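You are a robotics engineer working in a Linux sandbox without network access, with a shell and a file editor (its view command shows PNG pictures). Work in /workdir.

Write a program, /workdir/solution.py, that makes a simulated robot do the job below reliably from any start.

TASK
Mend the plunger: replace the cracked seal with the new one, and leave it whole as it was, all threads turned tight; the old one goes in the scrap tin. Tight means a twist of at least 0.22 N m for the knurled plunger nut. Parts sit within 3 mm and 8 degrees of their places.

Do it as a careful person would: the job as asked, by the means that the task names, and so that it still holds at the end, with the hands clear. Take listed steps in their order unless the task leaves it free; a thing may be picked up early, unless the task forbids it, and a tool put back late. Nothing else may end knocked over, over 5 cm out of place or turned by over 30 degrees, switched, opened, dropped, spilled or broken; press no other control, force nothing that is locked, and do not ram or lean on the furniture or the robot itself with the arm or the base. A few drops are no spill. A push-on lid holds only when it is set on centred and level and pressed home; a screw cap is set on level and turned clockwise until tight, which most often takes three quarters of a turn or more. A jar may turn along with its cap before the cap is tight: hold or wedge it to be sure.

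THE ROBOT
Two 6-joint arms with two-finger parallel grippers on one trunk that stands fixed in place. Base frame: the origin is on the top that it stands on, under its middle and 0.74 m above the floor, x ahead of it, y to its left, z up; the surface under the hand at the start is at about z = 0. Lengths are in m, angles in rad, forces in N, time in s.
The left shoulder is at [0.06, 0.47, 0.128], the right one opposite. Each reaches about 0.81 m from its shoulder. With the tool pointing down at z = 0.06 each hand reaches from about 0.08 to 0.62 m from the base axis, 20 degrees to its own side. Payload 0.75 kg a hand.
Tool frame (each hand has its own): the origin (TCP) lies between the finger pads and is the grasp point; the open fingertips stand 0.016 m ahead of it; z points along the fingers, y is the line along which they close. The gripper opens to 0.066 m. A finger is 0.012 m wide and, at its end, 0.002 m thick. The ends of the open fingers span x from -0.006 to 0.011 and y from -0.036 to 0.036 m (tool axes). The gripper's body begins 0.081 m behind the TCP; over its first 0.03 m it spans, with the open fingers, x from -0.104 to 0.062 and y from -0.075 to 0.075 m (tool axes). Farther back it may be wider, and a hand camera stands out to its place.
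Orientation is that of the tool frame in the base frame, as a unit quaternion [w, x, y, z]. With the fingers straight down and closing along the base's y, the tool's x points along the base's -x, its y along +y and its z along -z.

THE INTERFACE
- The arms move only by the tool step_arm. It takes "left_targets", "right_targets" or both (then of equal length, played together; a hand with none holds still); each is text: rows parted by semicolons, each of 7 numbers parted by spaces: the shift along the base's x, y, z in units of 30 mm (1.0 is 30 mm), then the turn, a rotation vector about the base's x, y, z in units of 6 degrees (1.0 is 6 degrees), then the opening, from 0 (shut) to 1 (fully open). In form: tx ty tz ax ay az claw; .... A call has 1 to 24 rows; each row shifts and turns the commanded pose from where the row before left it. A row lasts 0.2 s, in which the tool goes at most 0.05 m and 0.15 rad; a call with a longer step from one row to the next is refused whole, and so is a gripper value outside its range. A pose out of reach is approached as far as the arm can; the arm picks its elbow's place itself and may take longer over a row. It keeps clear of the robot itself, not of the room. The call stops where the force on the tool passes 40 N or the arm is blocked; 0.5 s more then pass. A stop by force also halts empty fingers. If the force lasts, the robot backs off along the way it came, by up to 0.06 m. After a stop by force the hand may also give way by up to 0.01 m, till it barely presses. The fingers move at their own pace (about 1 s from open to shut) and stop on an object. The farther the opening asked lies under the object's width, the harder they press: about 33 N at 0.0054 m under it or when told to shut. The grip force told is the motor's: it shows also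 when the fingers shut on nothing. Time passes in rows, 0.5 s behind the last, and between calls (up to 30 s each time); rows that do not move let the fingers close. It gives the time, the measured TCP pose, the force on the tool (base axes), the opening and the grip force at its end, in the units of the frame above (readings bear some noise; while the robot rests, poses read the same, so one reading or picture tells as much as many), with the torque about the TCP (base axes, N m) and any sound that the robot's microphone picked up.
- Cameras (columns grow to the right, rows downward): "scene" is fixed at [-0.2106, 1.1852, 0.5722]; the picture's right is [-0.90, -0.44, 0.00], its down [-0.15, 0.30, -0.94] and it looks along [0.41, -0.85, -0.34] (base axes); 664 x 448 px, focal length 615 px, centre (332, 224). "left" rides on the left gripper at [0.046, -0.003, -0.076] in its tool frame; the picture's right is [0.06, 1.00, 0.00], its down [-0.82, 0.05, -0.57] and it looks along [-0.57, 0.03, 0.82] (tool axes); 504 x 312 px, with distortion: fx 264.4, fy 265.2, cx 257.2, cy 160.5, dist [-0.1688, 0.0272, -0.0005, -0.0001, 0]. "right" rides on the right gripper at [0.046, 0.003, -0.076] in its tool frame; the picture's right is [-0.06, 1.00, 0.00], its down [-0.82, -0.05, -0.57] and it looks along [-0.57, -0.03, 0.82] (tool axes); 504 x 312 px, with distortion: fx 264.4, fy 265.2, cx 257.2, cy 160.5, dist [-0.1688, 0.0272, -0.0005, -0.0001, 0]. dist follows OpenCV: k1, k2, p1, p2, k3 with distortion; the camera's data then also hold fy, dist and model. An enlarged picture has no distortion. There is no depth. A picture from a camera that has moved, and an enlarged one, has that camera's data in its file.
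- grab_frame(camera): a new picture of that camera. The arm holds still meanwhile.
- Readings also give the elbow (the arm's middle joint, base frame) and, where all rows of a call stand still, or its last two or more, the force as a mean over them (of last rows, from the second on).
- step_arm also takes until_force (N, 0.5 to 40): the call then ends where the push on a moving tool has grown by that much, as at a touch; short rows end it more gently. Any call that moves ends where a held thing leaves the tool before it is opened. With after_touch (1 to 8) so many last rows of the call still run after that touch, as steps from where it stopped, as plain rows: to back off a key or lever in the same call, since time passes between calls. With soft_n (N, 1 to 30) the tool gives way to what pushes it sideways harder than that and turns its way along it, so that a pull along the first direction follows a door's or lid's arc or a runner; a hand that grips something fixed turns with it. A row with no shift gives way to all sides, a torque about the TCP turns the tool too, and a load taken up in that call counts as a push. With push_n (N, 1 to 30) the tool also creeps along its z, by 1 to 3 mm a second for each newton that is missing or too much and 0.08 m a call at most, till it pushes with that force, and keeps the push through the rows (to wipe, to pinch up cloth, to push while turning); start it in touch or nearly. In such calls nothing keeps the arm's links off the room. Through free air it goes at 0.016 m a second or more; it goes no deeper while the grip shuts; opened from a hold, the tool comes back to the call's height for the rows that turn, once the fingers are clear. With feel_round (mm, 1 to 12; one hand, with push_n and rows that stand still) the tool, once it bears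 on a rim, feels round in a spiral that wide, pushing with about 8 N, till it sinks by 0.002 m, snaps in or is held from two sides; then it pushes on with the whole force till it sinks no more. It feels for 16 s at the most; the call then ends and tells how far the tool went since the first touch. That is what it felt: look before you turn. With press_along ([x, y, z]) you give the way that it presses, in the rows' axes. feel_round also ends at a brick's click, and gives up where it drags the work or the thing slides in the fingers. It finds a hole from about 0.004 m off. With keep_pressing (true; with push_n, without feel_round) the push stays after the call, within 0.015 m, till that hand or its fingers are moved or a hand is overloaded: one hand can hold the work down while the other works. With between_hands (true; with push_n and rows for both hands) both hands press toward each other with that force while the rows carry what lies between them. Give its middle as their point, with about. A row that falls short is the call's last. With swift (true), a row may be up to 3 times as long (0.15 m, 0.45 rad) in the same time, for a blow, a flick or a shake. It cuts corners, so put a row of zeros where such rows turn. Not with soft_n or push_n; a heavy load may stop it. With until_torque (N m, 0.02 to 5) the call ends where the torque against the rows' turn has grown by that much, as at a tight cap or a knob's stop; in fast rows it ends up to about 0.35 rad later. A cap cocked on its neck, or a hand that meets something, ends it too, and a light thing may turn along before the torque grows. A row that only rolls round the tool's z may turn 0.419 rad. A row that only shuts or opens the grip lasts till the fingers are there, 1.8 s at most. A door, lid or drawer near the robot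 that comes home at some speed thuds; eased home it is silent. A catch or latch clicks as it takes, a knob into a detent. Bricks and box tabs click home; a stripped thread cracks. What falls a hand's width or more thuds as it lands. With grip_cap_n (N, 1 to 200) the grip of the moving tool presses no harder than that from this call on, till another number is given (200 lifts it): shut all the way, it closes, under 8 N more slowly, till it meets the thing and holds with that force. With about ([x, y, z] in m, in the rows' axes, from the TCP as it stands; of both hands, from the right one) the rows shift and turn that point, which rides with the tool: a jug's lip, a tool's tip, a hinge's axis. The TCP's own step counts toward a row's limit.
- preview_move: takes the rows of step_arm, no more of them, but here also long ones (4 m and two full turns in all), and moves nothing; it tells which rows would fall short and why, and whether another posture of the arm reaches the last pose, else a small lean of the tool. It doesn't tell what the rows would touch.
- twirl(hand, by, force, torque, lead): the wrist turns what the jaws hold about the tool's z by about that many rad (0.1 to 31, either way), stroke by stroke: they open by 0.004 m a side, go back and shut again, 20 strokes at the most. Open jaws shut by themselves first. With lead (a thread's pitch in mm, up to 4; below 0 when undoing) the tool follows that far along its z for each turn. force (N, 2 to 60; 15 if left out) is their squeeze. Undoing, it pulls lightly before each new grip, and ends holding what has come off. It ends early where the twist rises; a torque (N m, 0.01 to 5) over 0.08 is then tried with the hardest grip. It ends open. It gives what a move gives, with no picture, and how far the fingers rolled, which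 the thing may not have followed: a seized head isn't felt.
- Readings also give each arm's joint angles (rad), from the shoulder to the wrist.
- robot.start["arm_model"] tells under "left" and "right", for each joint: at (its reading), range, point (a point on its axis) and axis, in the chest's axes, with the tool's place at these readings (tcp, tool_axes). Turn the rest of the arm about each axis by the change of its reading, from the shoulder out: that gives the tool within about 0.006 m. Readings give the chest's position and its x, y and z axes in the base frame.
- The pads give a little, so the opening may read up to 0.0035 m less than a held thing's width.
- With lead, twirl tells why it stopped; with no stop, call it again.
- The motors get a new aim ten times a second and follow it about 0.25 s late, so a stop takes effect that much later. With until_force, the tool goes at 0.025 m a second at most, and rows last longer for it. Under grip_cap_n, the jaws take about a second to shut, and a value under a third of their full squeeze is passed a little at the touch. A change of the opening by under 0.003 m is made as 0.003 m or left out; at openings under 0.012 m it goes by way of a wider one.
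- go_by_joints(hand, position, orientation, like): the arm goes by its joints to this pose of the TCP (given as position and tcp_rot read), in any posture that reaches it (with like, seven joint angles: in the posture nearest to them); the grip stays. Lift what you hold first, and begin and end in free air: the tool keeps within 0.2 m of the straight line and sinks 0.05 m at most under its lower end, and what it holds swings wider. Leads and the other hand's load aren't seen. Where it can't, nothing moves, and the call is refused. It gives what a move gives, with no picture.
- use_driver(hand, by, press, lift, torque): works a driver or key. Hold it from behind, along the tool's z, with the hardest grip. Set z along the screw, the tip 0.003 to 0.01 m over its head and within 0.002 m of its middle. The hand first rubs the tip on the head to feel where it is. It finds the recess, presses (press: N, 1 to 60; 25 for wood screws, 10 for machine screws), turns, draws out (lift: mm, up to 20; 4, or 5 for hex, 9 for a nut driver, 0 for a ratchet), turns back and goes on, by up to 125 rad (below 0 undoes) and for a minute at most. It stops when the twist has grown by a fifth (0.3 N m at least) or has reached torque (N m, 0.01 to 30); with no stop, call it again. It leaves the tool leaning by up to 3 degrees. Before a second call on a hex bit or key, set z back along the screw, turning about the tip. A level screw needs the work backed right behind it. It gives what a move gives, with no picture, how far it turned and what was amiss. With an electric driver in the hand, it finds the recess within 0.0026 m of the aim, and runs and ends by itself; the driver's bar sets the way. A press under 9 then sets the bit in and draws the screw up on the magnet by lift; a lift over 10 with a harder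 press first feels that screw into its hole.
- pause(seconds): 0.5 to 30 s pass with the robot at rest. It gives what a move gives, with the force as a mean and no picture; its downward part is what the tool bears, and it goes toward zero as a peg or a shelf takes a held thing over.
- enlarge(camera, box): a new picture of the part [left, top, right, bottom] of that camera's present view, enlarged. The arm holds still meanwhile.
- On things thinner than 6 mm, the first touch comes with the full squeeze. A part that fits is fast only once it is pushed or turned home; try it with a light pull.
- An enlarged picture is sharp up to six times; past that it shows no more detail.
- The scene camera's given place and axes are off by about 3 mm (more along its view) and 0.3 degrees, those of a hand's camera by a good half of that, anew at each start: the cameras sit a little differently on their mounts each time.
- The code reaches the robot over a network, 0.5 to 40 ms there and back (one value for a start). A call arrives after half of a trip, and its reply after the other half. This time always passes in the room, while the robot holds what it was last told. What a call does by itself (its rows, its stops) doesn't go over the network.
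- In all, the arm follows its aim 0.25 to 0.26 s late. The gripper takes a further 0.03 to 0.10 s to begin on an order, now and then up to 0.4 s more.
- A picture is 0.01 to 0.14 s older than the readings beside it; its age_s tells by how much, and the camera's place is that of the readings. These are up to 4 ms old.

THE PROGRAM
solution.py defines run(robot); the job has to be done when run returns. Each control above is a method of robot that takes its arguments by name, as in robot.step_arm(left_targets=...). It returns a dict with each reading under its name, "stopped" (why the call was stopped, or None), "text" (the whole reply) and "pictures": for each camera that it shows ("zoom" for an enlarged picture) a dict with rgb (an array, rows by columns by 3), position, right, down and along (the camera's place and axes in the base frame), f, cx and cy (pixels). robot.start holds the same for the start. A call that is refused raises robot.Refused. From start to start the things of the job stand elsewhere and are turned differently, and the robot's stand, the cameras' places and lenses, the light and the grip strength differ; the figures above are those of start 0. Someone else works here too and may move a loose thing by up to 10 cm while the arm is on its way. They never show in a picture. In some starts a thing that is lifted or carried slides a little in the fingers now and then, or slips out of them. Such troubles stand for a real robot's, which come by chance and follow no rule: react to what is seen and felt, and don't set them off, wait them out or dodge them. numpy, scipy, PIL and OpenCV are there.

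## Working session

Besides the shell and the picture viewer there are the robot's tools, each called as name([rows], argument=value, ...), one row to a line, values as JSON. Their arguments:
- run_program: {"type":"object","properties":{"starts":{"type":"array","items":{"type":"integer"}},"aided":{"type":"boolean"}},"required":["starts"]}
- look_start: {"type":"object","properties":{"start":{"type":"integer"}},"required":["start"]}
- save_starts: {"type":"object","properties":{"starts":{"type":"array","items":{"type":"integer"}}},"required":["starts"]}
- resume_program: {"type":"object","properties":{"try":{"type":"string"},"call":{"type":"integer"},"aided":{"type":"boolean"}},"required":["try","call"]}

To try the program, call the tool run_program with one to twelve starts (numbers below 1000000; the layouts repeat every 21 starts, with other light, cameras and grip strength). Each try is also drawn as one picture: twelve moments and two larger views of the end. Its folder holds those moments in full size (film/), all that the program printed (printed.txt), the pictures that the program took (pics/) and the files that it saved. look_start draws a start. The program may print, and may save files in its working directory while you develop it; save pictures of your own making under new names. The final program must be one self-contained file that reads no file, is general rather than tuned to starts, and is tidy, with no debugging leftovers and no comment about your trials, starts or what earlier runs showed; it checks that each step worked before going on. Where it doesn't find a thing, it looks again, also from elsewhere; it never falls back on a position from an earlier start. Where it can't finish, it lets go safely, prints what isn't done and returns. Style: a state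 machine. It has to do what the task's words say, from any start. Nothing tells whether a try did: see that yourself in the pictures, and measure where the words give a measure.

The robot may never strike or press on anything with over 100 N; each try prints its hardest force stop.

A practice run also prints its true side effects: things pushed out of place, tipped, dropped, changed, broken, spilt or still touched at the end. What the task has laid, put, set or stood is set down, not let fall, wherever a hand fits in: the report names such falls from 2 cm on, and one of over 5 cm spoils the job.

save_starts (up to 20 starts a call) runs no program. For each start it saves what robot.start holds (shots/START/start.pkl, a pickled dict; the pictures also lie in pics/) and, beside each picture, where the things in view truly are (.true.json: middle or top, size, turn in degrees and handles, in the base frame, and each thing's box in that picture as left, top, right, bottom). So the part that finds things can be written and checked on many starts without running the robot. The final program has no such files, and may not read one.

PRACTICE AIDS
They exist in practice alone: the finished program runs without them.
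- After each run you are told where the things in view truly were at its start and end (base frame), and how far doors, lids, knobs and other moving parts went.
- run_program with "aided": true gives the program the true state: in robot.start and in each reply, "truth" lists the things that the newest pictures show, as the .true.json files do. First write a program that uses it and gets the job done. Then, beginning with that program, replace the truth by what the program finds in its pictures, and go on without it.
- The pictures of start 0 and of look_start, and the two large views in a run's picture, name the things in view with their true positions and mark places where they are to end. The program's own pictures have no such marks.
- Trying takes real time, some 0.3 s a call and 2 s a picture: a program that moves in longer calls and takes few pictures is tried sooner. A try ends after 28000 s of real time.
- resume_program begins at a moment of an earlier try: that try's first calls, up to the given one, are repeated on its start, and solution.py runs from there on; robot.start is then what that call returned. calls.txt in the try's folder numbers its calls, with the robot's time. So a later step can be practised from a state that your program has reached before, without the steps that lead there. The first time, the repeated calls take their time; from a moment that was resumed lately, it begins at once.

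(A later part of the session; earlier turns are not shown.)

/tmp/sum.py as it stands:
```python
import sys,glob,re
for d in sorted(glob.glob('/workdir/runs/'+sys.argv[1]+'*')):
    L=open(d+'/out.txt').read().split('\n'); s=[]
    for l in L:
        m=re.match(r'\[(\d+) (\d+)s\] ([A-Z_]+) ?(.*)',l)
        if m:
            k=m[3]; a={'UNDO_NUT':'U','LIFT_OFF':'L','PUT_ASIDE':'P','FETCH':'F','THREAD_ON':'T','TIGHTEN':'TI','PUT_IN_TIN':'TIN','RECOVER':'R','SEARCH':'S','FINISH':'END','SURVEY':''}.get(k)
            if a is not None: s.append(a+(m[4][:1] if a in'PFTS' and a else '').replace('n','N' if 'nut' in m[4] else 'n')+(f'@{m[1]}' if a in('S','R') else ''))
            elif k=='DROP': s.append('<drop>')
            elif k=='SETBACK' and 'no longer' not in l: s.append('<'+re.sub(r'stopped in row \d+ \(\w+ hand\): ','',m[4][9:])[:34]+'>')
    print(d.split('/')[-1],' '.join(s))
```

run_program(starts=[111,127,129,131,133,136,138,140,142,144,146,153])

```text
start 111: the program ran to its end; ended at 527 s after 448 calls; force stops 0; side effects: none; picture: runs/023_start111/film.png
truly, at the start (base frame, m): plunger stand middle [0.428, 0.156, 0.065], turned -92.0 degrees; seal middle [0.386, 0.415, 0.017], turned -111.0 degrees; brass spacer middle [0.428, 0.156, 0.073], turned -92.0 degrees; seal middle [0.428, 0.156, 0.094], turned -92.0 degrees; brass follower middle [0.428, 0.156, 0.102], turned -92.0 degrees; knurled plunger nut middle [0.428, 0.156, 0.123], turned -92.0 degrees; cracked seal middle [0.428, 0.156, 0.064], turned -92.0 degrees; scrap tin top [0.361, -0.076, 0.004], turned -115.0 degrees; brown shorts middle [0.311, -0.482, 0.032], its own corners (two of the hem, then the upper outer ends) [[0.268, -0.443, 0.001], [0.288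, -0.55, 0.001], [0.316, -0.561, 0.023], [0.225, -0.45, 0.001]], the middle of its top edge [0.324, -0.562, 0.051], 21% lying open; plunger parts board middle [0.329, 0.399, 0.008], turned -93.0 degrees; plunger leaflet middle [0.613, 0.12, 0.133], turned -90.0 degrees; scrap tin middle [0.361, -0.076, 0.018], turned -115.0 degrees
truly, at the end (base frame, m): plunger stand middle [0.427, 0.156, 0.065], turned -93.0 degrees; seal middle [0.427, 0.156, 0.064], turned -81.0 degrees; brass spacer middle [0.428, 0.155, 0.073], turned -114.0 degrees; seal middle [0.427, 0.156, 0.094], turned -120.0 degrees; brass follower middle [0.427, 0.156, 0.102], turned -92.0 degrees; knurled plunger nut middle [0.427, 0.156, 0.123], turned 94.0 degrees; cracked seal middle [0.363, -0.081, 0.012], turned -60.0 degrees; scrap tin top [0.361, -0.076, 0.004], turned -115.0 degrees; plunger parts board middle [0.329, 0.399, 0.008], turned -93.0 degrees; brown shorts middle [0.311, -0.482, 0.032], its own corners (two of the hem, then the upper outer ends) [[0.268, -0.443, 0.001], [0.288, -0.55, 0.001], [0.316, -0.561, 0.023], [0.225, -0.45, 0.001]], the middle of its top edge [0.324, -0.562, 0.051], 21% lying open; scrap tin middle [0.361, -0.076, 0.018], turned -115.0 degrees
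Done: the new seal is in, the nut is tight and the cracked seal lies in the tin.
cpu 38 looks 75

start 127: the program ran to its end; ended at 545 s after 467 calls; force stops 0; side effects: none; picture: runs/023_start127/film.png
truly, at the start (base frame, m): plunger stand middle [0.377, 0.161, 0.065], turned -87.0 degrees; seal middle [0.33, 0.357, 0.017], turned 91.0 degrees; brass spacer middle [0.377, 0.161, 0.073], turned -87.0 degrees; seal middle [0.377, 0.161, 0.094], turned -87.0 degrees; brass follower middle [0.377, 0.161, 0.102], turned -87.0 degrees; knurled plunger nut middle [0.377, 0.161, 0.123], turned -87.0 degrees; cracked seal middle [0.377, 0.161, 0.064], turned -87.0 degrees; scrap tin top [0.353, -0.087, 0.004], turned -92.0 degrees; brown shorts middle [0.311, -0.482, 0.032], its own corners (two of the hem, then the upper outer ends) [[0.268, -0.443, 0.001], [0.288, -0.55, 0.001], [0.316, -0.561, 0.023], [0.225, -0.45, 0.001]], the middle of its top edge [0.324, -0.562, 0.051], 21% lying open; plunger parts board middle [0.33, 0.4, 0.008], turned -93.0 degrees; plunger leaflet middle [0.613, 0.12, 0.133], turned -90.0 degrees; scrap tin middle [0.353, -0.087, 0.018], turned -92.0 degrees
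truly, at the end (base frame, m): plunger stand middle [0.377, 0.161, 0.065], turned -87.0 degrees; seal middle [0.377, 0.162, 0.064], turned 114.0 degrees; brass spacer middle [0.377, 0.161, 0.073], turned -76.0 degrees; seal middle [0.376, 0.161, 0.094], turned -120.0 degrees; brass follower middle [0.377, 0.161, 0.102], turned -100.0 degrees; knurled plunger nut middle [0.377, 0.161, 0.123], turned 53.0 degrees; cracked seal middle [0.353, -0.087, 0.012], turned -64.0 degrees; scrap tin top [0.353, -0.087, 0.004], turned -92.0 degrees; plunger parts board middle [0.33, 0.4, 0.008], turned -93.0 degrees; brown shorts middle [0.311, -0.482, 0.032], its own corners (two of the hem, then the upper outer ends) [[0.268, -0.443, 0.001], [0.288, -0.55, 0.001], [0.316, -0.561, 0.023], [0.225, -0.45, 0.001]], the middle of its top edge [0.324, -0.562, 0.051], 21% lying open; scrap tin middle [0.353, -0.087, 0.018], turned -92.0 degrees
Setback in fetch: the fingers missed the spacer
Done: the new seal is in, the nut is tight and the cracked seal lies in the tin.
cpu 40 looks 79

start 129: the program ran to its end; ended at 520 s after 443 calls; force stops 0; side effects: none; picture: runs/023_start129/film.png
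truly, at the start (base frame, m): plunger stand middle [0.403, 0.125, 0.065], turned -84.0 degrees; seal middle [0.389, 0.424, 0.017], turned 136.0 degrees; brass spacer middle [0.403, 0.125, 0.073], turned -84.0 degrees; seal middle [0.403, 0.125, 0.094], turned -84.0 degrees; brass follower middle [0.403, 0.125, 0.102], turned -84.0 degrees; knurled plunger nut middle [0.403, 0.125, 0.123], turned -84.0 degrees; cracked seal middle [0.403, 0.125, 0.064], turned -84.0 degrees; scrap tin top [0.355, -0.09, 0.004], turned -96.0 degrees; scrap tin middle [0.355, -0.09, 0.018], turned -96.0 degrees; plunger parts board middle [0.333, 0.39, 0.008], turned -90.0 degrees; plunger leaflet middle [0.615, 0.129, 0.133], turned -91.0 degrees
truly, at the end (base frame, m): plunger stand middle [0.403, 0.125, 0.065], turned -85.0 degrees; seal middle [0.403, 0.125, 0.064], turned 154.0 degrees; brass spacer middle [0.403, 0.125, 0.073], turned -99.0 degrees; seal middle [0.403, 0.125, 0.094], turned -86.0 degrees; brass follower middle [0.403, 0.125, 0.102], turned -103.0 degrees; knurled plunger nut middle [0.403, 0.125, 0.123], turned -38.0 degrees; cracked seal middle [0.354, -0.09, 0.012], turned -140.0 degrees; scrap tin top [0.355, -0.09, 0.004], turned -96.0 degrees; plunger parts board middle [0.333, 0.39, 0.008], turned -90.0 degrees; brown shorts middle [0.311, -0.482, 0.032], its own corners (two of the hem, then the upper outer ends) [[0.268, -0.443, 0.001], [0.288, -0.55, 0.001], [0.316, -0.561, 0.023], [0.225, -0.45, 0.001]], the middle of its top edge [0.325, -0.562, 0.051], 21% lying open; scrap tin middle [0.355, -0.09, 0.018], turned -96.0 degrees
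Done: the new seal is in, the nut is tight and the cracked seal lies in the tin.
cpu 45 looks 77

start 131: the program ran to its end; ended at 517 s after 457 calls; force stops 0; side effects: none; picture: runs/023_start131/film.png
truly, at the start (base frame, m): plunger stand middle [0.363, 0.096, 0.065], turned -91.0 degrees; seal middle [0.361, 0.354, 0.017], turned 66.0 degrees; brass spacer middle [0.363, 0.096, 0.073], turned -91.0 degrees; seal middle [0.363, 0.096, 0.094], turned -91.0 degrees; brass follower middle [0.363, 0.096, 0.102], turned -91.0 degrees; knurled plunger nut middle [0.363, 0.096, 0.123], turned -91.0 degrees; cracked seal middle [0.363, 0.096, 0.064], turned -91.0 degrees; scrap tin top [0.424, -0.073, 0.004], turned -80.0 degrees; scrap tin middle [0.424, -0.073, 0.018], turned -80.0 degrees; plunger parts board middle [0.329, 0.398, 0.008], turned -90.0 degrees; plunger leaflet middle [0.619, 0.146, 0.133], turned -91.0 degrees
truly, at the end (base frame, m): plunger stand middle [0.362, 0.098, 0.065], turned -90.0 degrees; seal middle [0.362, 0.098, 0.064], turned 84.0 degrees; brass spacer middle [0.362, 0.098, 0.073], turned -107.0 degrees; seal middle [0.362, 0.098, 0.094], turned -106.0 degrees; brass follower middle [0.362, 0.098, 0.102], turned -95.0 degrees; knurled plunger nut middle [0.362, 0.098, 0.123], turned 84.0 degrees; cracked seal middle [0.426, -0.073, 0.012], turned -64.0 degrees; scrap tin top [0.424, -0.073, 0.004], turned -80.0 degrees; plunger parts board middle [0.329, 0.398, 0.008], turned -90.0 degrees; brown shorts middle [0.311, -0.482, 0.032], its own corners (two of the hem, then the upper outer ends) [[0.268, -0.443, 0.001], [0.288, -0.55, 0.001], [0.316, -0.561, 0.023], [0.225, -0.45, 0.001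]], the middle of its top edge [0.324, -0.562, 0.051], 21% lying open; scrap tin middle [0.424, -0.073, 0.018], turned -80.0 degrees; plunger leaflet middle [0.619, 0.146, 0.133], turned -91.0 degrees
Done: the new seal is in, the nut is tight and the cracked seal lies in the tin.
cpu 33 looks 70

start 133: the program ran to its end; ended at 557 s after 488 calls; force stops 0; side effects: none; picture: runs/023_start133/film.png
truly, at the start (base frame, m): plunger stand middle [0.408, 0.081, 0.065], turned -74.0 degrees; seal middle [0.435, 0.417, 0.017], turned -175.0 degrees; brass spacer middle [0.408, 0.081, 0.073], turned -74.0 degrees; seal middle [0.408, 0.081, 0.094], turned -74.0 degrees; brass follower middle [0.408, 0.081, 0.102], turned -74.0 degrees; knurled plunger nut middle [0.408, 0.081, 0.123], turned -74.0 degrees; cracked seal middle [0.408, 0.081, 0.064], turned -74.0 degrees; scrap tin top [0.35, -0.103, 0.004], turned -76.0 degrees; scrap tin middle [0.35, -0.103, 0.018], turned -76.0 degrees; plunger parts board middle [0.329, 0.389, 0.008], turned -91.0 degrees; plunger leaflet middle [0.611, 0.118, 0.133], turned -91.0 degrees
truly, at the end (base frame, m): plunger stand middle [0.408, 0.081, 0.065], turned -74.0 degrees; seal middle [0.407, 0.081, 0.064], turned -155.0 degrees; brass spacer middle [0.408, 0.081, 0.073], turned -81.0 degrees; seal middle [0.408, 0.081, 0.094], turned -91.0 degrees; brass follower middle [0.407, 0.081, 0.102], turned -85.0 degrees; knurled plunger nut middle [0.408, 0.081, 0.123], turned 124.0 degrees; cracked seal middle [0.349, -0.103, 0.012], turned -44.0 degrees; scrap tin top [0.35, -0.103, 0.004], turned -76.0 degrees; plunger parts board middle [0.329, 0.389, 0.008], turned -91.0 degrees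; brown shorts middle [0.311, -0.482, 0.032], its own corners (two of the hem, then the upper outer ends) [[0.268, -0.443, 0.001], [0.288, -0.55, 0.001], [0.316, -0.561, 0.023], [0.225, -0.45, 0.001]], the middle of its top edge [0.325, -0.562, 0.051], 21% lying open; scrap tin middle [0.35, -0.103, 0.018], turned -76.0 degrees
Setback in lift_off: stopped in row 8 (left hand): the held thing left the tool; the commanded pose is now the measured one
Done: the new seal is in, the nut is tight and the cracked seal lies in the tin.
cpu 36 looks 76

start 136: the program ran to its end; ended at 518 s after 432 calls; force stops 0; side effects: none; picture: runs/023_start136/film.png
truly, at the start (base frame, m): plunger stand middle [0.394, 0.141, 0.065], turned -86.0 degrees; seal middle [0.322, 0.287, 0.017], turned -2.0 degrees; brass spacer middle [0.394, 0.141, 0.073], turned -86.0 degrees; seal middle [0.394, 0.141, 0.094], turned -86.0 degrees; brass follower middle [0.394, 0.141, 0.102], turned -86.0 degrees; knurled plunger nut middle [0.394, 0.141, 0.123], turned -86.0 degrees; cracked seal middle [0.394, 0.141, 0.064], turned -86.0 degrees; scrap tin top [0.399, -0.036, 0.004], turned -101.0 degrees; scrap tin middle [0.399, -0.036, 0.018], turned -101.0 degrees; plunger parts board middle [0.333, 0.39, 0.008], turned -90.0 degrees; plunger leaflet middle [0.591, 0.029, 0.133], turned -90.0 degrees
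truly, at the end (base frame, m): plunger stand middle [0.394, 0.141, 0.065], turned -86.0 degrees; seal middle [0.395, 0.141, 0.064], turned 18.0 degrees; brass spacer middle [0.395, 0.141, 0.073], turned -117.0 degrees; seal middle [0.395, 0.14, 0.094], turned -118.0 degrees; brass follower middle [0.395, 0.141, 0.102], turned -102.0 degrees; knurled plunger nut middle [0.394, 0.141, 0.123], turned -42.0 degrees; cracked seal middle [0.398, -0.034, 0.012], turned -53.0 degrees; scrap tin top [0.399, -0.036, 0.004], turned -101.0 degrees; plunger parts board middle [0.333, 0.39, 0.008], turned -90.0 degrees; brown shorts middle [0.311, -0.482, 0.032], its own corners (two of the hem, then the upper outer ends) [[0.268, -0.443, 0.001], [0.288, -0.55, 0.001], [0.316, -0.561, 0.023], [0.225, -0.45, 0.001]], the middle of its top edge [0.325, -0.562, 0.051], 21% lying open; scrap tin middle [0.399, -0.036, 0.018], turned -101.0 degrees
Done: the new seal is in, the nut is tight and the cracked seal lies in the tin.
cpu 40 looks 72

start 138: the program ran to its end; ended at 478 s after 419 calls; force stops 0; side effects: none; picture: runs/023_start138/film.png
truly, at the start (base frame, m): plunger stand middle [0.381, 0.123, 0.065], turned -97.0 degrees; seal middle [0.367, 0.441, 0.017], turned -112.0 degrees; brass spacer middle [0.381, 0.123, 0.073], turned -97.0 degrees; seal middle [0.381, 0.123, 0.094], turned -97.0 degrees; brass follower middle [0.381, 0.123, 0.102], turned -97.0 degrees; knurled plunger nut middle [0.381, 0.123, 0.123], turned -97.0 degrees; cracked seal middle [0.381, 0.123, 0.064], turned -97.0 degrees; scrap tin top [0.353, -0.104, 0.004], turned -84.0 degrees; scrap tin middle [0.353, -0.104, 0.018], turned -84.0 degrees; plunger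 parts board middle [0.333, 0.39, 0.008], turned -90.0 degrees; plunger leaflet middle [0.617, 0.124, 0.133], turned -89.0 degrees
truly, at the end (base frame, m): plunger stand middle [0.381, 0.123, 0.065], turned -97.0 degrees; seal middle [0.382, 0.122, 0.064], turned -95.0 degrees; brass spacer middle [0.381, 0.123, 0.073], turned -111.0 degrees; seal middle [0.382, 0.122, 0.094], turned -97.0 degrees; brass follower middle [0.382, 0.122, 0.102], turned -114.0 degrees; knurled plunger nut middle [0.381, 0.123, 0.123], turned -55.0 degrees; cracked seal middle [0.353, -0.103, 0.012], turned -70.0 degrees; scrap tin top [0.353, -0.104, 0.004], turned -84.0 degrees; plunger parts board middle [0.333, 0.39, 0.008], turned -90.0 degrees; brown shorts middle [0.311, -0.482, 0.032], its own corners (two of the hem, then the upper outer ends) [[0.268, -0.443, 0.001], [0.288, -0.55, 0.001], [0.316, -0.561, 0.023], [0.225, -0.45, 0.001]], the middle of its top edge [0.324, -0.562, 0.051], 21% lying open; scrap tin middle [0.353, -0.104, 0.018], turned -84.0 degrees; filter bowl middle [0.321, 0.485, -0.162], turned -90.0 degrees
Done: the new seal is in, the nut is tight and the cracked seal lies in the tin.
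cpu 33 looks 70

start 140: the program ran to its end; ended at 596 s after 523 calls; force stops 0; side effects: none; picture: runs/023_start140/film.png
truly, at the start (base frame, m): plunger stand middle [0.383, 0.099, 0.065], turned -71.0 degrees; seal middle [0.406, 0.372, 0.017], turned 20.0 degrees; brass spacer middle [0.383, 0.099, 0.073], turned -71.0 degrees; seal middle [0.383, 0.099, 0.094], turned -71.0 degrees; brass follower middle [0.383, 0.099, 0.102], turned -71.0 degrees; knurled plunger nut middle [0.383, 0.099, 0.123], turned -71.0 degrees; cracked seal middle [0.383, 0.099, 0.064], turned -71.0 degrees; scrap tin top [0.4, -0.089, 0.004], turned -108.0 degrees; scrap tin middle [0.4, -0.089, 0.018], turned -108.0 degrees; plunger leaflet middle [0.613, 0.12, 0.133], turned -90.0 degrees; plunger parts board middle [0.335, 0.397, 0.008], turned -90.0 degrees
truly, at the end (base frame, m): plunger stand middle [0.383, 0.099, 0.065], turned -71.0 degrees; seal middle [0.383, 0.099, 0.064], turned 31.0 degrees; brass spacer middle [0.383, 0.099, 0.073], turned -90.0 degrees; seal middle [0.383, 0.099, 0.094], turned -90.0 degrees; knurled plunger nut middle [0.383, 0.099, 0.123], turned 115.0 degrees; cracked seal middle [0.405, -0.091, 0.012], turned -44.0 degrees; scrap tin top [0.4, -0.089, 0.004], turned -108.0 degrees; plunger parts board middle [0.335, 0.397, 0.008], turned -90.0 degrees; brown shorts middle [0.311, -0.482, 0.032], its own corners (two of the hem, then the upper outer ends) [[0.268, -0.443, 0.001], [0.288, -0.55, 0.001], [0.316, -0.561, 0.023], [0.225, -0.45, 0.001]], the middle of its top edge [0.325, -0.562, 0.051], 21% lying open; scrap tin middle [0.4, -0.089, 0.018], turned -108.0 degrees
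Setback in thread_on: stopped in row 5 (left hand): the held thing left the tool; the commanded pose is now the measured one
Setback in fetch: stopped in row 3 (left hand): the held thing left the tool; the commanded pose is now the measured one
Done: the new seal is in, the nut is tight and the cracked seal lies in the tin.
cpu 49 looks 90

start 142: the program ran to its end; ended at 512 s after 438 calls; force stops 0; side effects: none; picture: runs/023_start142/film.png
truly, at the start (base frame, m): plunger stand middle [0.377, 0.131, 0.065], turned -109.0 degrees; seal middle [0.325, 0.399, 0.017], turned 32.0 degrees; brass spacer middle [0.377, 0.131, 0.073], turned -109.0 degrees; seal middle [0.377, 0.131, 0.094], turned -109.0 degrees; brass follower middle [0.377, 0.131, 0.102], turned -109.0 degrees; knurled plunger nut middle [0.377, 0.131, 0.123], turned -109.0 degrees; cracked seal middle [0.377, 0.131, 0.064], turned -109.0 degrees; scrap tin top [0.4, -0.066, 0.004], turned -73.0 degrees; brown shorts middle [0.311, -0.482, 0.032], its own corners (two of the hem, then the upper outer ends) [[0.268, -0.443, 0.001], [0.288, -0.55, 0.001], [0.316, -0.561, 0.023], [0.225, -0.45, 0.001]], the middle of its top edge [0.324, -0.562, 0.051], 21% lying open; plunger parts board middle [0.334, 0.391, 0.008], turned -90.0 degrees; plunger leaflet middle [0.621, 0.125, 0.133], turned -90.0 degrees; scrap tin middle [0.4, -0.066, 0.018], turned -73.0 degrees
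truly, at the end (base frame, m): plunger stand middle [0.377, 0.131, 0.065], turned -110.0 degrees; seal middle [0.376, 0.131, 0.064], turned 59.0 degrees; brass spacer middle [0.377, 0.131, 0.073], turned -111.0 degrees; seal middle [0.377, 0.131, 0.094], turned -142.0 degrees; brass follower middle [0.377, 0.131, 0.102], turned -127.0 degrees; knurled plunger nut middle [0.377, 0.131, 0.123], turned 75.0 degrees; cracked seal middle [0.398, -0.066, 0.012], turned -85.0 degrees; scrap tin top [0.4, -0.066, 0.004], turned -73.0 degrees; plunger parts board middle [0.334, 0.391, 0.008], turned -90.0 degrees; brown shorts middle [0.311, -0.482, 0.032], its own corners (two of the hem, then the upper outer ends) [[0.268, -0.443, 0.001], [0.288, -0.55, 0.001], [0.316, -0.561, 0.023], [0.225, -0.45, 0.001]], the middle of its top edge [0.324, -0.562, 0.051], 21% lying open; scrap tin middle [0.4, -0.066, 0.018], turned -73.0 degrees
Done: the new seal is in, the nut is tight and the cracked seal lies in the tin.
cpu 33 looks 69

start 144: the program ran to its end; ended at 595 s after 547 calls; force stops 0; side effects: none; picture: runs/023_start144/film.png
truly, at the start (base frame, m): plunger stand middle [0.394, 0.06, 0.065], turned -102.0 degrees; seal middle [0.384, 0.421, 0.017], turned 71.0 degrees; brass spacer middle [0.394, 0.06, 0.073], turned -102.0 degrees; seal middle [0.394, 0.06, 0.094], turned -102.0 degrees; brass follower middle [0.394, 0.06, 0.102], turned -102.0 degrees; knurled plunger nut middle [0.394, 0.06, 0.123], turned -102.0 degrees; cracked seal middle [0.394, 0.06, 0.064], turned -102.0 degrees; scrap tin top [0.329, -0.133, 0.004], turned -69.0 degrees; scrap tin middle [0.329, -0.133, 0.018], turned -69.0 degrees; plunger parts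 board middle [0.328, 0.341, 0.008], turned -91.0 degrees; plunger leaflet middle [0.621, 0.075, 0.133], turned -90.0 degrees
truly, at the end (base frame, m): plunger stand middle [0.394, 0.06, 0.065], turned -102.0 degrees; seal middle [0.394, 0.06, 0.064], turned 87.0 degrees; brass spacer middle [0.394, 0.06, 0.073], turned -122.0 degrees; seal middle [0.394, 0.06, 0.094], turned -104.0 degrees; brass follower middle [0.395, 0.061, 0.102], turned -125.0 degrees; knurled plunger nut middle [0.394, 0.06, 0.123], turned -46.0 degrees; cracked seal middle [0.329, -0.133, 0.012], turned -83.0 degrees; scrap tin top [0.329, -0.133, 0.004], turned -69.0 degrees; plunger parts board middle [0.328, 0.341, 0.008], turned -91.0 degrees; brown shorts middle [0.311, -0.532, 0.032], its own corners (two of the hem, then the upper outer ends) [[0.268, -0.493, 0.001], [0.288, -0.6, 0.001], [0.316, -0.611, 0.023], [0.225, -0.5, 0.001]], the middle of its top edge [0.324, -0.612, 0.051], 21% lying open; scrap tin middle [0.329, -0.133, 0.018], turned -69.0 degrees
Done: the new seal is in, the nut is tight and the cracked seal lies in the tin.
cpu 42 looks 93

start 146: the program ran to its end; ended at 536 s after 455 calls; force stops 0; side effects: none; picture: runs/023_start146/film.png
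truly, at the start (base frame, m): plunger stand middle [0.409, 0.186, 0.065], turned -106.0 degrees; seal middle [0.443, 0.551, 0.017], turned -164.0 degrees; brass spacer middle [0.409, 0.186, 0.073], turned -106.0 degrees; seal middle [0.409, 0.186, 0.094], turned -106.0 degrees; brass follower middle [0.409, 0.186, 0.102], turned -106.0 degrees; knurled plunger nut middle [0.409, 0.186, 0.123], turned -106.0 degrees; cracked seal middle [0.409, 0.186, 0.064], turned -106.0 degrees; scrap tin top [0.332, 0.006, 0.004], turned -101.0 degrees; brown shorts middle [0.311, -0.382, 0.032], its own corners (two of the hem, then the upper outer ends) [[0.268, -0.343, 0.001], [0.288, -0.45, 0.001], [0.316, -0.461, 0.023], [0.225, -0.35, 0.001]], the middle of its top edge [0.324, -0.462, 0.051], 21% lying open; plunger leaflet middle [0.613, 0.22, 0.133], turned -90.0 degrees; plunger parts board middle [0.333, 0.517, 0.008], turned -90.0 degrees; scrap tin middle [0.332, 0.006, 0.018], turned -101.0 degrees
truly, at the end (base frame, m): plunger stand middle [0.409, 0.186, 0.065], turned -106.0 degrees; seal middle [0.409, 0.186, 0.064], turned -143.0 degrees; brass spacer middle [0.41, 0.186, 0.073], turned -145.0 degrees; seal middle [0.41, 0.186, 0.094], turned -120.0 degrees; brass follower middle [0.409, 0.186, 0.102], turned -120.0 degrees; knurled plunger nut middle [0.409, 0.186, 0.123], turned 80.0 degrees; cracked seal middle [0.335, 0.01, 0.012], turned -83.0 degrees; scrap tin top [0.332, 0.006, 0.004], turned -101.0 degrees; plunger parts board middle [0.333, 0.517, 0.008], turned -90.0 degrees; brown shorts middle [0.311, -0.382, 0.032], its own corners (two of the hem, then the upper outer ends) [[0.268, -0.343, 0.001], [0.288, -0.45, 0.001], [0.316, -0.461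, 0.023], [0.225, -0.35, 0.001]], the middle of its top edge [0.324, -0.462, 0.051], 21% lying open; plunger leaflet middle [0.613, 0.22, 0.133], turned -90.0 degrees; scrap tin middle [0.332, 0.006, 0.018], turned -101.0 degrees
Done: the new seal is in, the nut is tight and the cracked seal lies in the tin.
cpu 46 looks 78

start 153: the program ran to its end; ended at 490 s after 401 calls; force stops 0; side effects: none; picture: runs/023_start153/film.png
truly, at the start (base frame, m): plunger stand middle [0.428, 0.156, 0.065], turned -92.0 degrees; seal middle [0.386, 0.415, 0.017], turned -111.0 degrees; brass spacer middle [0.428, 0.156, 0.073], turned -92.0 degrees; seal middle [0.428, 0.156, 0.094], turned -92.0 degrees; brass follower middle [0.428, 0.156, 0.102], turned -92.0 degrees; knurled plunger nut middle [0.428, 0.156, 0.123], turned -92.0 degrees; cracked seal middle [0.428, 0.156, 0.064], turned -92.0 degrees; scrap tin top [0.361, -0.076, 0.004], turned -115.0 degrees; scrap tin middle [0.361, -0.076, 0.018], turned -115.0 degrees; plunger parts board middle [0.329, 0.399, 0.008], turned -93.0 degrees; plunger leaflet middle [0.613, 0.12, 0.133], turned -90.0 degrees
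truly, at the end (base frame, m): plunger stand middle [0.425, 0.154, 0.065], turned -95.0 degrees; seal middle [0.424, 0.154, 0.064], turned -85.0 degrees; brass spacer middle [0.425, 0.154, 0.073], turned -125.0 degrees; seal middle [0.424, 0.154, 0.094], turned -110.0 degrees; brass follower middle [0.425, 0.154, 0.102], turned -112.0 degrees; knurled plunger nut middle [0.425, 0.154, 0.123], turned 94.0 degrees; cracked seal middle [0.361, -0.078, 0.012], turned -84.0 degrees; scrap tin top [0.361, -0.076, 0.004], turned -115.0 degrees; plunger parts board middle [0.329, 0.399, 0.008], turned -93.0 degrees; brown shorts middle [0.311, -0.482, 0.032], its own corners (two of the hem, then the upper outer ends) [[0.268, -0.443, 0.001], [0.288, -0.55, 0.001], [0.316, -0.561, 0.023], [0.225, -0.45, 0.001]], the middle of its top edge [0.325, -0.562, 0.051], 21% lying open; scrap tin middle [0.361, -0.076, 0.018], turned -115.0 degrees
Done: the new seal is in, the nut is tight and the cracked seal lies in the tin.
cpu 34 looks 71
```

```bash
cd /workdir; python3 /tmp/sum.py 023 | cut -c1-330; grep -n "on_rod follower\|locate follower\|take follower\|release follower\|SETBACK" runs/023_start140/out.txt | cut -c1-160; n=$(grep -n "fingers missed" runs/023_start127/out.txt | head -1 | cut -d: -f1); sed -n "$((n-5)),$((n+10))p" runs/023_start127/out.txt | cut -c1-170
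```

```text
023_start111  Sn@5 U PN L Pf L Pu L Ps L Pc Fn Tn Fs Ts Fu Tu Ff Tf FN TN TI Fc TIN END
023_start127  Sn@5 U PN L Pf L Pu L Ps L Pc Fn Tn Fs <the fingers missed the spacer')> R@183 Fs Ss@192 Fs Ts Fu Tu Ff Tf FN TN TI Fc TIN END
023_start129  Sn@5 U PN L Pf L Pu L Ps L Pc Fn Tn Fs Ts Fu Tu Ff Tf FN TN TI Fc Sc@419 Fc TIN END
023_start131  Sn@5 U PN L Pf L Pu L Ps L Pc Fn Tn Fs Ts Fu Tu Ff Tf FN TN TI Fc TIN END
023_start133  Sn@5 U PN L Pf L Pu L <the held thing left the tool; the > R@130 L Ps L Pc Fn Tn Fs Ts Fu Tu Ff Tf FN TN TI Fc TIN END
023_start136  Sn@5 U PN L Pf L Pu L Ps L Pc Fn Tn Fs Ts Fu Tu Ff Tf FN TN TI Fc Sc@411 Fc TIN END
023_start138  Sn@5 U PN L Pf L Pu L Ps L Pc Fn Tn Fs Ts Fu Tu Ff Tf FN TN TI Fc TIN END
023_start140  Sn@5 U PN L Pf L Pu L Ps L Pc Fn Tn Fs Ts <the held thing left the tool; the > R@191 Ss@197 Fs Ts Fu Tu Ff Tf FN TN PN FN <the held thing left the tool; the > R@347 SN@353 FN TN TI Fc TIN END
023_start142  Sn@5 U PN L Pf L Pu L Ps L Pc Fn Tn Fs Ts Fu Tu Ff Tf FN TN TI Fc TIN END
023_start144  Sn@5 U PN L Pf L Pu L Ps L Pc Fn Tn Fs Ts Fu Tu Ff Tf FN TN PN FN TN PN FN TN PN FN TN TI Fc TIN END
023_start146  Sn@5 U PN L Pf L Pu L Ps L Pc Fn Tn Fs Ts Fu Tu Ff Tf FN TN PN FN TN TI Fc TIN END
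023_start153  Sn@5 U PN L Pf L Pu L Ps L Pc Fn Tn Fs Ts Fu Tu Ff Tf FN TN TI Fc TIN END
61:[89 125s]    on_rod follower True [ 0.1 -0.1 91.1] s0.91/112
63:[94 130s]    take follower [ 2.6 -0.  30.3] p-0 0.0274 32.3
67:[99 138s]    release follower [244.  186.9   0.2] t0/-167 lead [ 6. -0.  0.  0. -2.  5.]
68:[103 140s]    locate follower True [244.2 186.7   0.3] t0/102 m0.82 
121:[191 248s] SETBACK Setback('stopped in row 5 (left hand): the held thing left the tool; the commanded pose is now the measured one')
180:[296 346s]    locate follower True [244.5 186.7   0.5] t0/91 m0.84 
182:[298 351s]    take follower [ 1.7 -0.  29.4] p-0 0.0274 32.3
191:[307 359s]    release follower [382.3  97.1  91.4] t0/133 lead [  3.1  23.4  13.1  -3.9 -15.6   9. ]
193:[311 362s]    on_rod follower True [-0.2  0.1 91.9] s0.89/112
218:[347 398s] SETBACK Setback('stopped in row 3 (left hand): the held thing left the tool; the commanded pose is now the measured one')
[176 234s]    sight True s0.96/235 [377.8 162.7] rise -0.1 [-0.1 -0.4 -0. ] 
[176 234s]    on_rod new seal True [-0.6  1.1 57.5] s0.94/188
[176 234s] FETCH spacer
[179 238s]    locate spacer True [141.9 219.3   1.5] t0/-3 m0.87 
[182 242s]    settle [ 0.1 -1.5 -0.6] -> [-0.9 -0.1  1.2] 2
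[183 243s] SETBACK Setback('the fingers missed the spacer')
[183 243s] RECOVER spacer
[189 253s] FETCH spacer
[192 257s]    locate spacer False [141.9 219.3   1.5] t0/-3 m0.00 
[192 257s] SEARCH spacer
[194 262s]    candidates spacer ['[ 70.5 185.5   1.6]'] 
[195 262s]    identify spacer True [ 70.5 185.5   1.6] [ 71.  185.5   2.4] t0/-8 m0.92
[197 267s]    locate spacer True [ 68.6 184.7   1.2] t0/-51 m0.84 
[197 267s] FETCH spacer
[199 269s]    locate spacer True [ 68.6 185.7   1. ] t0/-55 m0.84 
[200 271s]    settle [0.8 0.5 1.2] -> [0.8 0.5 1.2] 0
```

View /workdir/runs/023_start140/film.png

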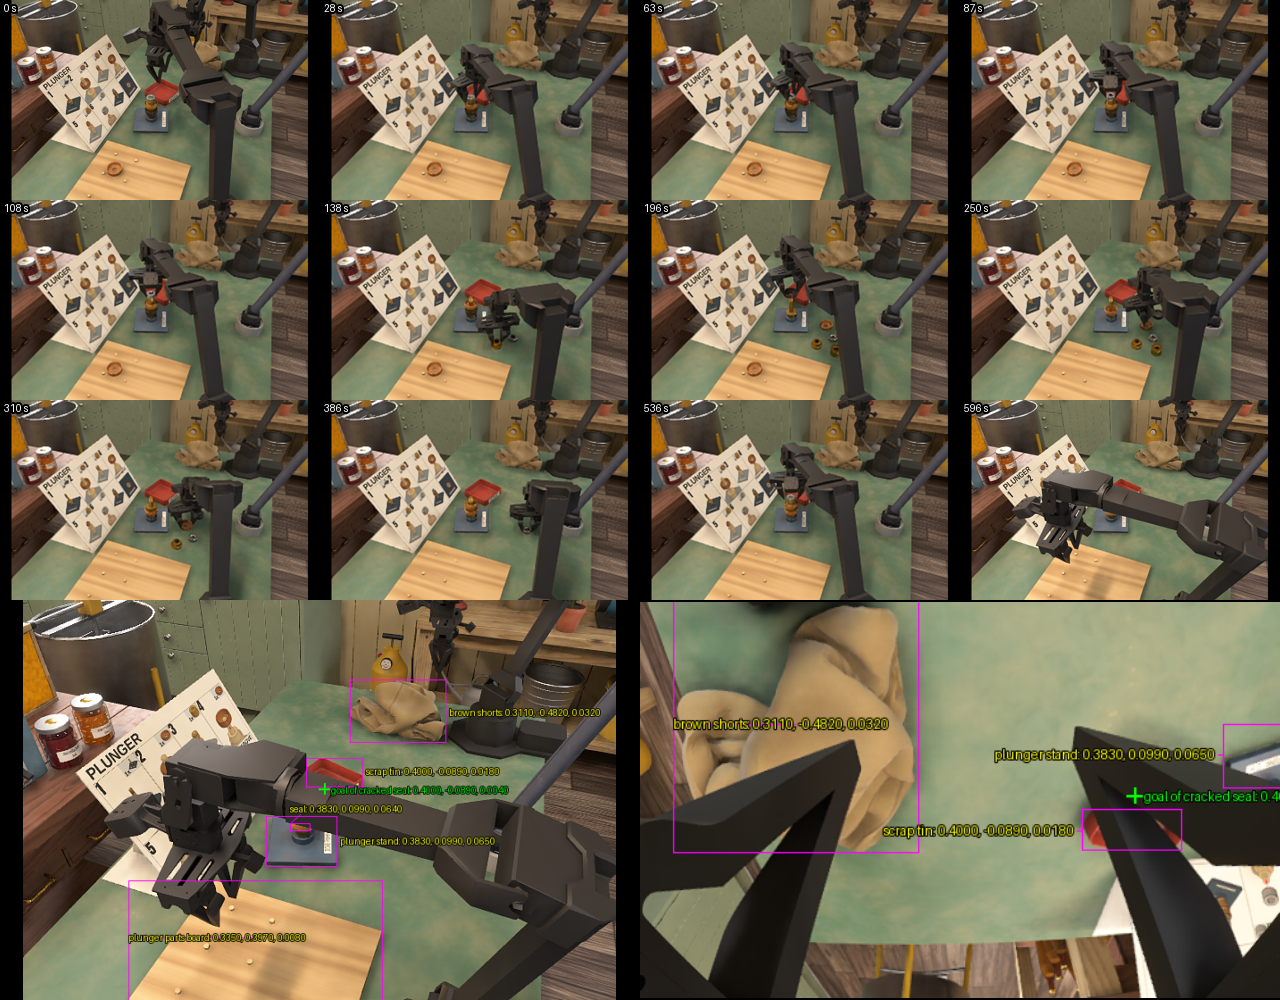

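```bash
cd /workdir; n=$(grep -n "FETCH nut" runs/023_start144/out.txt | head -1 | cut -d: -f1); sed -n "$n,$((n+85))p" runs/023_start144/out.txt | cut -c1-150
```

```text
[297 340s] FETCH nut
[300 344s]    locate nut True [215.8 113.2   0.1] t0/-64 m0.83 
[302 347s]    settle [-1.5  1.8 -5.8] -> [-1.  -0.5 -0.1] 1
[303 348s]    take nut [ 2.1 -0.  18.6] p-0 0.0331 33.0
[305 349s]    hold True [ 2.2  0.3 18.3] p-2.3 s0.96/131 gap 0.0331
[305 349s] THREAD_ON nut
[307 352s]    hold True [ 2.4  0.2 18. ] p-2.8 s0.97/131 gap 0.0331
[307 352s]    sight True s0.88/390 [393.4  60.5] rise -1.0 [0.2 0.5 0.1] foot [ -3.5   2.8 141.9] 
[314 357s]    settle [-1.8  2.5 -3.2] -> [ 0.3 -0.1 -0.6] 6
[315 357s]    hold True [ 1.4  0.2 18.1] p-4.5 s1.00/131 gap 0.0331
[315 357s]    sight True s0.87/399 [393.2  60.7] rise -1.0 [0.  0.7 0.1] foot [  0.3  -0.4 134.6] 
[315 357s] PUT_ASIDE nut
[317 360s]    hold True [ 1.3  0.2 18. ] p-2.1 s0.91/132 gap 0.0331
[317 360s]    rest [180.  54.   0.] t0/0 tool [179.9  53.3  18. ] yaw -74 lean 2 room 64
[319 363s]    release nut [179.8  53.5   0.5] t1/161 lead [-2.  0. -0.  4. -0. -2.]
[323 366s]    locate nut True [180.1  54.    0.4] t0/-100 m0.91 
[323 366s] FETCH nut
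[325 368s]    locate nut True [179.8  53.9  -0.2] t0/-91 m0.90 
[327 371s]    settle [-0.9  2.4 -3. ] -> [ 0.1 -0.4  0.6] 1
[328 372s]    take nut [ 1.3 -0.  18.5] p1 0.0331 33.2
[330 373s]    hold True [ 1.   0.2 17.8] p0.3 s0.95/133 gap 0.0331
[330 373s] THREAD_ON nut
[332 376s]    hold True [ 1.1  0.2 18. ] p-2.2 s0.96/132 gap 0.0331
[332 376s]    sight True s0.87/387 [393.4  61. ] rise -1.2 [0.2 0.6 0.1] foot [ -0.5   3.7 142.6] 
[337 380s]    settle [-0.5  1.3  6.9] -> [-0.2  0.2 -1. ] 4
[338 380s]    hold True [ 1.9  0.2 18. ] p-4.4 s0.98/131 gap 0.0331
[338 380s]    sight True s0.90/396 [393.1  60.4] rise -0.9 [0.1 0.7 0.1] foot [  0.1   1.1 135. ] 
[342 383s]    settle [-0.4 -0.6 -1. ] -> [0.4 0.3 0. ] 4
[343 383s]    hold True [ 1.9  0.2 17.9] p-4.5 s0.96/131 gap 0.0331
[343 383s]    sight True s0.88/405 [393.1  60.7] rise -1.0 [-0.   0.6  0.1] foot [ -0.4  -0.2 133.9] 
[343 383s] PUT_ASIDE nut
[345 386s]    hold True [ 1.8  0.2 18.1] p-4.3 s0.97/131 gap 0.0331
[345 386s]    rest [156. 114.   0.] t0/0 tool [155.8 113.5  18.2] yaw -75 lean 4 room 52
[347 389s]    release nut [155.9 113.3   0.5] t0/-160 lead [-1. -0.  0.  2. -1. -3.]
[351 392s]    locate nut True [156.2 114.5   0.6] t0/-103 m0.88 
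[351 392s] FETCH nut
[353 394s]    locate nut True [155.9 113.9   0.3] t0/-93 m0.91 
[355 397s]    settle [-1.7  3.3 -6.1] -> [-0.2  0.4  1.2] 1
[356 398s]    take nut [ 2.8  0.  17.7] p0 0.0331 32.8
[358 399s]    hold True [ 2.5  0.2 17.5] p-0.3 s0.95/133 gap 0.0331
[358 399s] THREAD_ON nut
[360 402s]    hold True [ 2.5  0.2 17.7] p-2.6 s0.96/131 gap 0.0331
[360 402s]    sight True s0.88/384 [392.9  60.8] rise -0.8 [0.2 0.6 0.1] foot [ -1.7   1.4 144.8] 
[368 408s]    settle [-0.9  0.9  6.5] -> [0.8 0.5 0.5] 7
[369 408s]    hold True [ 3.1  0.2 17.5] p-5.0 s0.98/130 gap 0.0331
[369 408s]    sight True s0.89/384 [393.   60.6] rise -1.0 [0.1 0.5 0.1] foot [ -1.7   0.3 133.5] 
[369 408s] PUT_ASIDE nut
[371 411s]    hold True [ 3.   0.2 17.7] p-4.7 s0.96/130 gap 0.0331
[371 411s]    rest [228. 102.   0.] t0/0 tool [228.4 100.5  17.9] yaw -65 lean 5 room 66
[373 413s]    release nut [228.6 100.5   0.5] t1/121 lead [ 0.  0. -0.  2.  4. -5.]
[377 416s]    locate nut True [228.6 100.8   0.3] t0/-79 m0.90 
[377 416s] FETCH nut
[379 418s]    locate nut True [228.5 100.7   0.1] t0/-82 m0.91 
[381 421s]    settle [ 0.4  2.3 -1.8] -> [ 0.6 -1.   1.7] 1
[382 422s]    take nut [ 1.1  0.  17.7] p0 0.0331 33.5
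[384 423s]    hold True [ 0.9  0.2 17.3] p0.6 s0.96/132 gap 0.0331
[384 423s] THREAD_ON nut
[386 426s]    hold True [ 1.   0.2 17.6] p-1.6 s0.97/132 gap 0.0331
[386 426s]    sight True s0.88/386 [393.2  60.8] rise -0.9 [0.3 0.5 0.1] foot [ -1.6   0.7 141.8] 
[390 429s]    settle [-0.5  0.8  7.1] -> [-0.1 -0.4 -0.8] 3
[391 429s]    hold True [ 1.4  0.2 17.4] p-3.3 s0.98/131 gap 0.0331
[391 429s]    sight True s0.89/389 [393.1  60.7] rise -1.1 [0.2 0.5 0.1] foot [ -0.2   1.2 134.8] 
[398 435s]    settle [-0.  -0.8 -0.7] -> [-0.1 -0.1  0.6] 7
[399 435s]    hold True [ 1.4  0.2 17.4] p-3.4 s0.96/131 gap 0.0331
[399 435s]    sight True s0.89/402 [393.3  60.5] rise -1.1 [0.1 0.5 0.1] foot [ -0.1   0.3 133.5] 
[400 437s]    roll 2.79 T 0.0 [392.4  61.3 152.5]
[401 437s]    hold True [ 1.5  0.2 17.4] p-3.6 s0.97/131 gap 0.0331
[401 437s]    sight True s0.86/350 [393.6  60.4] rise -0.7 [-0.3  0.3  0.1] foot [  0.3  -0.9 135.8] 
[405 440s]    settle [ 1.  -0.6 -3.7] -> [-0.2 -0.3 -0.3] 4
[407 446s]    roll -2.79 T 0.05 [394.2  59.4 144.8]
[409 447s]    hold True [ 0.4  0.2 18.5] p-2.0 s0.92/130 gap 0.0322
[409 447s]    sight True s0.80/343 [394.3  60.4] rise -0.1 [-0.2  0.2  0.1] foot [  0.3  -0.7 126.4] 
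[409 447s]    start_nut True [  0.3  -0.7 126.4]
[409 447s]    release nut [394.7  59.8 126.3] t1/45 lead [-2.7  6.1  9.6  7.6  1.3 -0.1]
[410 448s] TIGHTEN nut
[413 452s]    sight True s0.86/397 [394.3  60.1] rise -0.8 [-0.1  0.1  0.1] 
[413 452s]    on_rod nut True [  0.1  -0.5 125.9] s0.93/147
[416 455s]    settle [-0.7 -1.9 -2.1] -> [ 0.1 -0.2  0.1] 3
[417 456s]    take nut [ 0.5 -0.  13.5] p-0 0.0329 32.8
[419 460s]    roll -2.78 T 0.04 [393.8  59.9 137.8]
[420 461s]    roll -2.78 T -0.02 [393.8  59.9 137.8]
[420 461s]    pull_tight False
[420 461s]    release nut [394.2  59.6 124.3] t0/125 lead [  0.2 -11.1  -0.9   0.    2.6  10. ]
[424 466s]    sight True s0.83/390 [394.3  59.9] rise -0.9 [-0.1  0.1  0.1] 
[424 466s]    on_rod nut True [ -0.   -0.5 123.8] s0.95/147
[428 469s]    settle [ 1.  -0.8  0.6] -> [ 0.1  0.4 -0.3] 4
```

```bash
cd /workdir; ls; wc -l dev/*.py; cat build.sh; grep -n "sits_well" -A22 dev/hand.py | head -80
```

```text
build.sh
dev
keep
pics
runs
shots
solution.py
start0
   190 dev/arm.py
    44 dev/dv.py
     4 dev/ed.py
    48 dev/exp1.py
    26 dev/exp2.py
    18 dev/exp3.py
    19 dev/exp4.py
    42 dev/exp5.py
    34 dev/exp6.py
    25 dev/exp7.py
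    27 dev/exp8.py
    38 dev/exp9.py
   174 dev/find.py
    82 dev/geo.py
   142 dev/h.py
   159 dev/hand.py
   788 dev/job.py
   344 dev/vis.py
    50 dev/x.py
  2254 total
#!/bin/bash
cd /workdir/dev
if [ "$1" = final ]; then cat geo.py vis.py find.py arm.py hand.py job.py > ../solution.py
else cat geo.py vis.py find.py arm.py hand.py job.py h.py $1 > ../solution.py; fi
python3 -c "import runpy; runpy.run_path('/workdir/solution.py')" && wc -l ../solution.py
```

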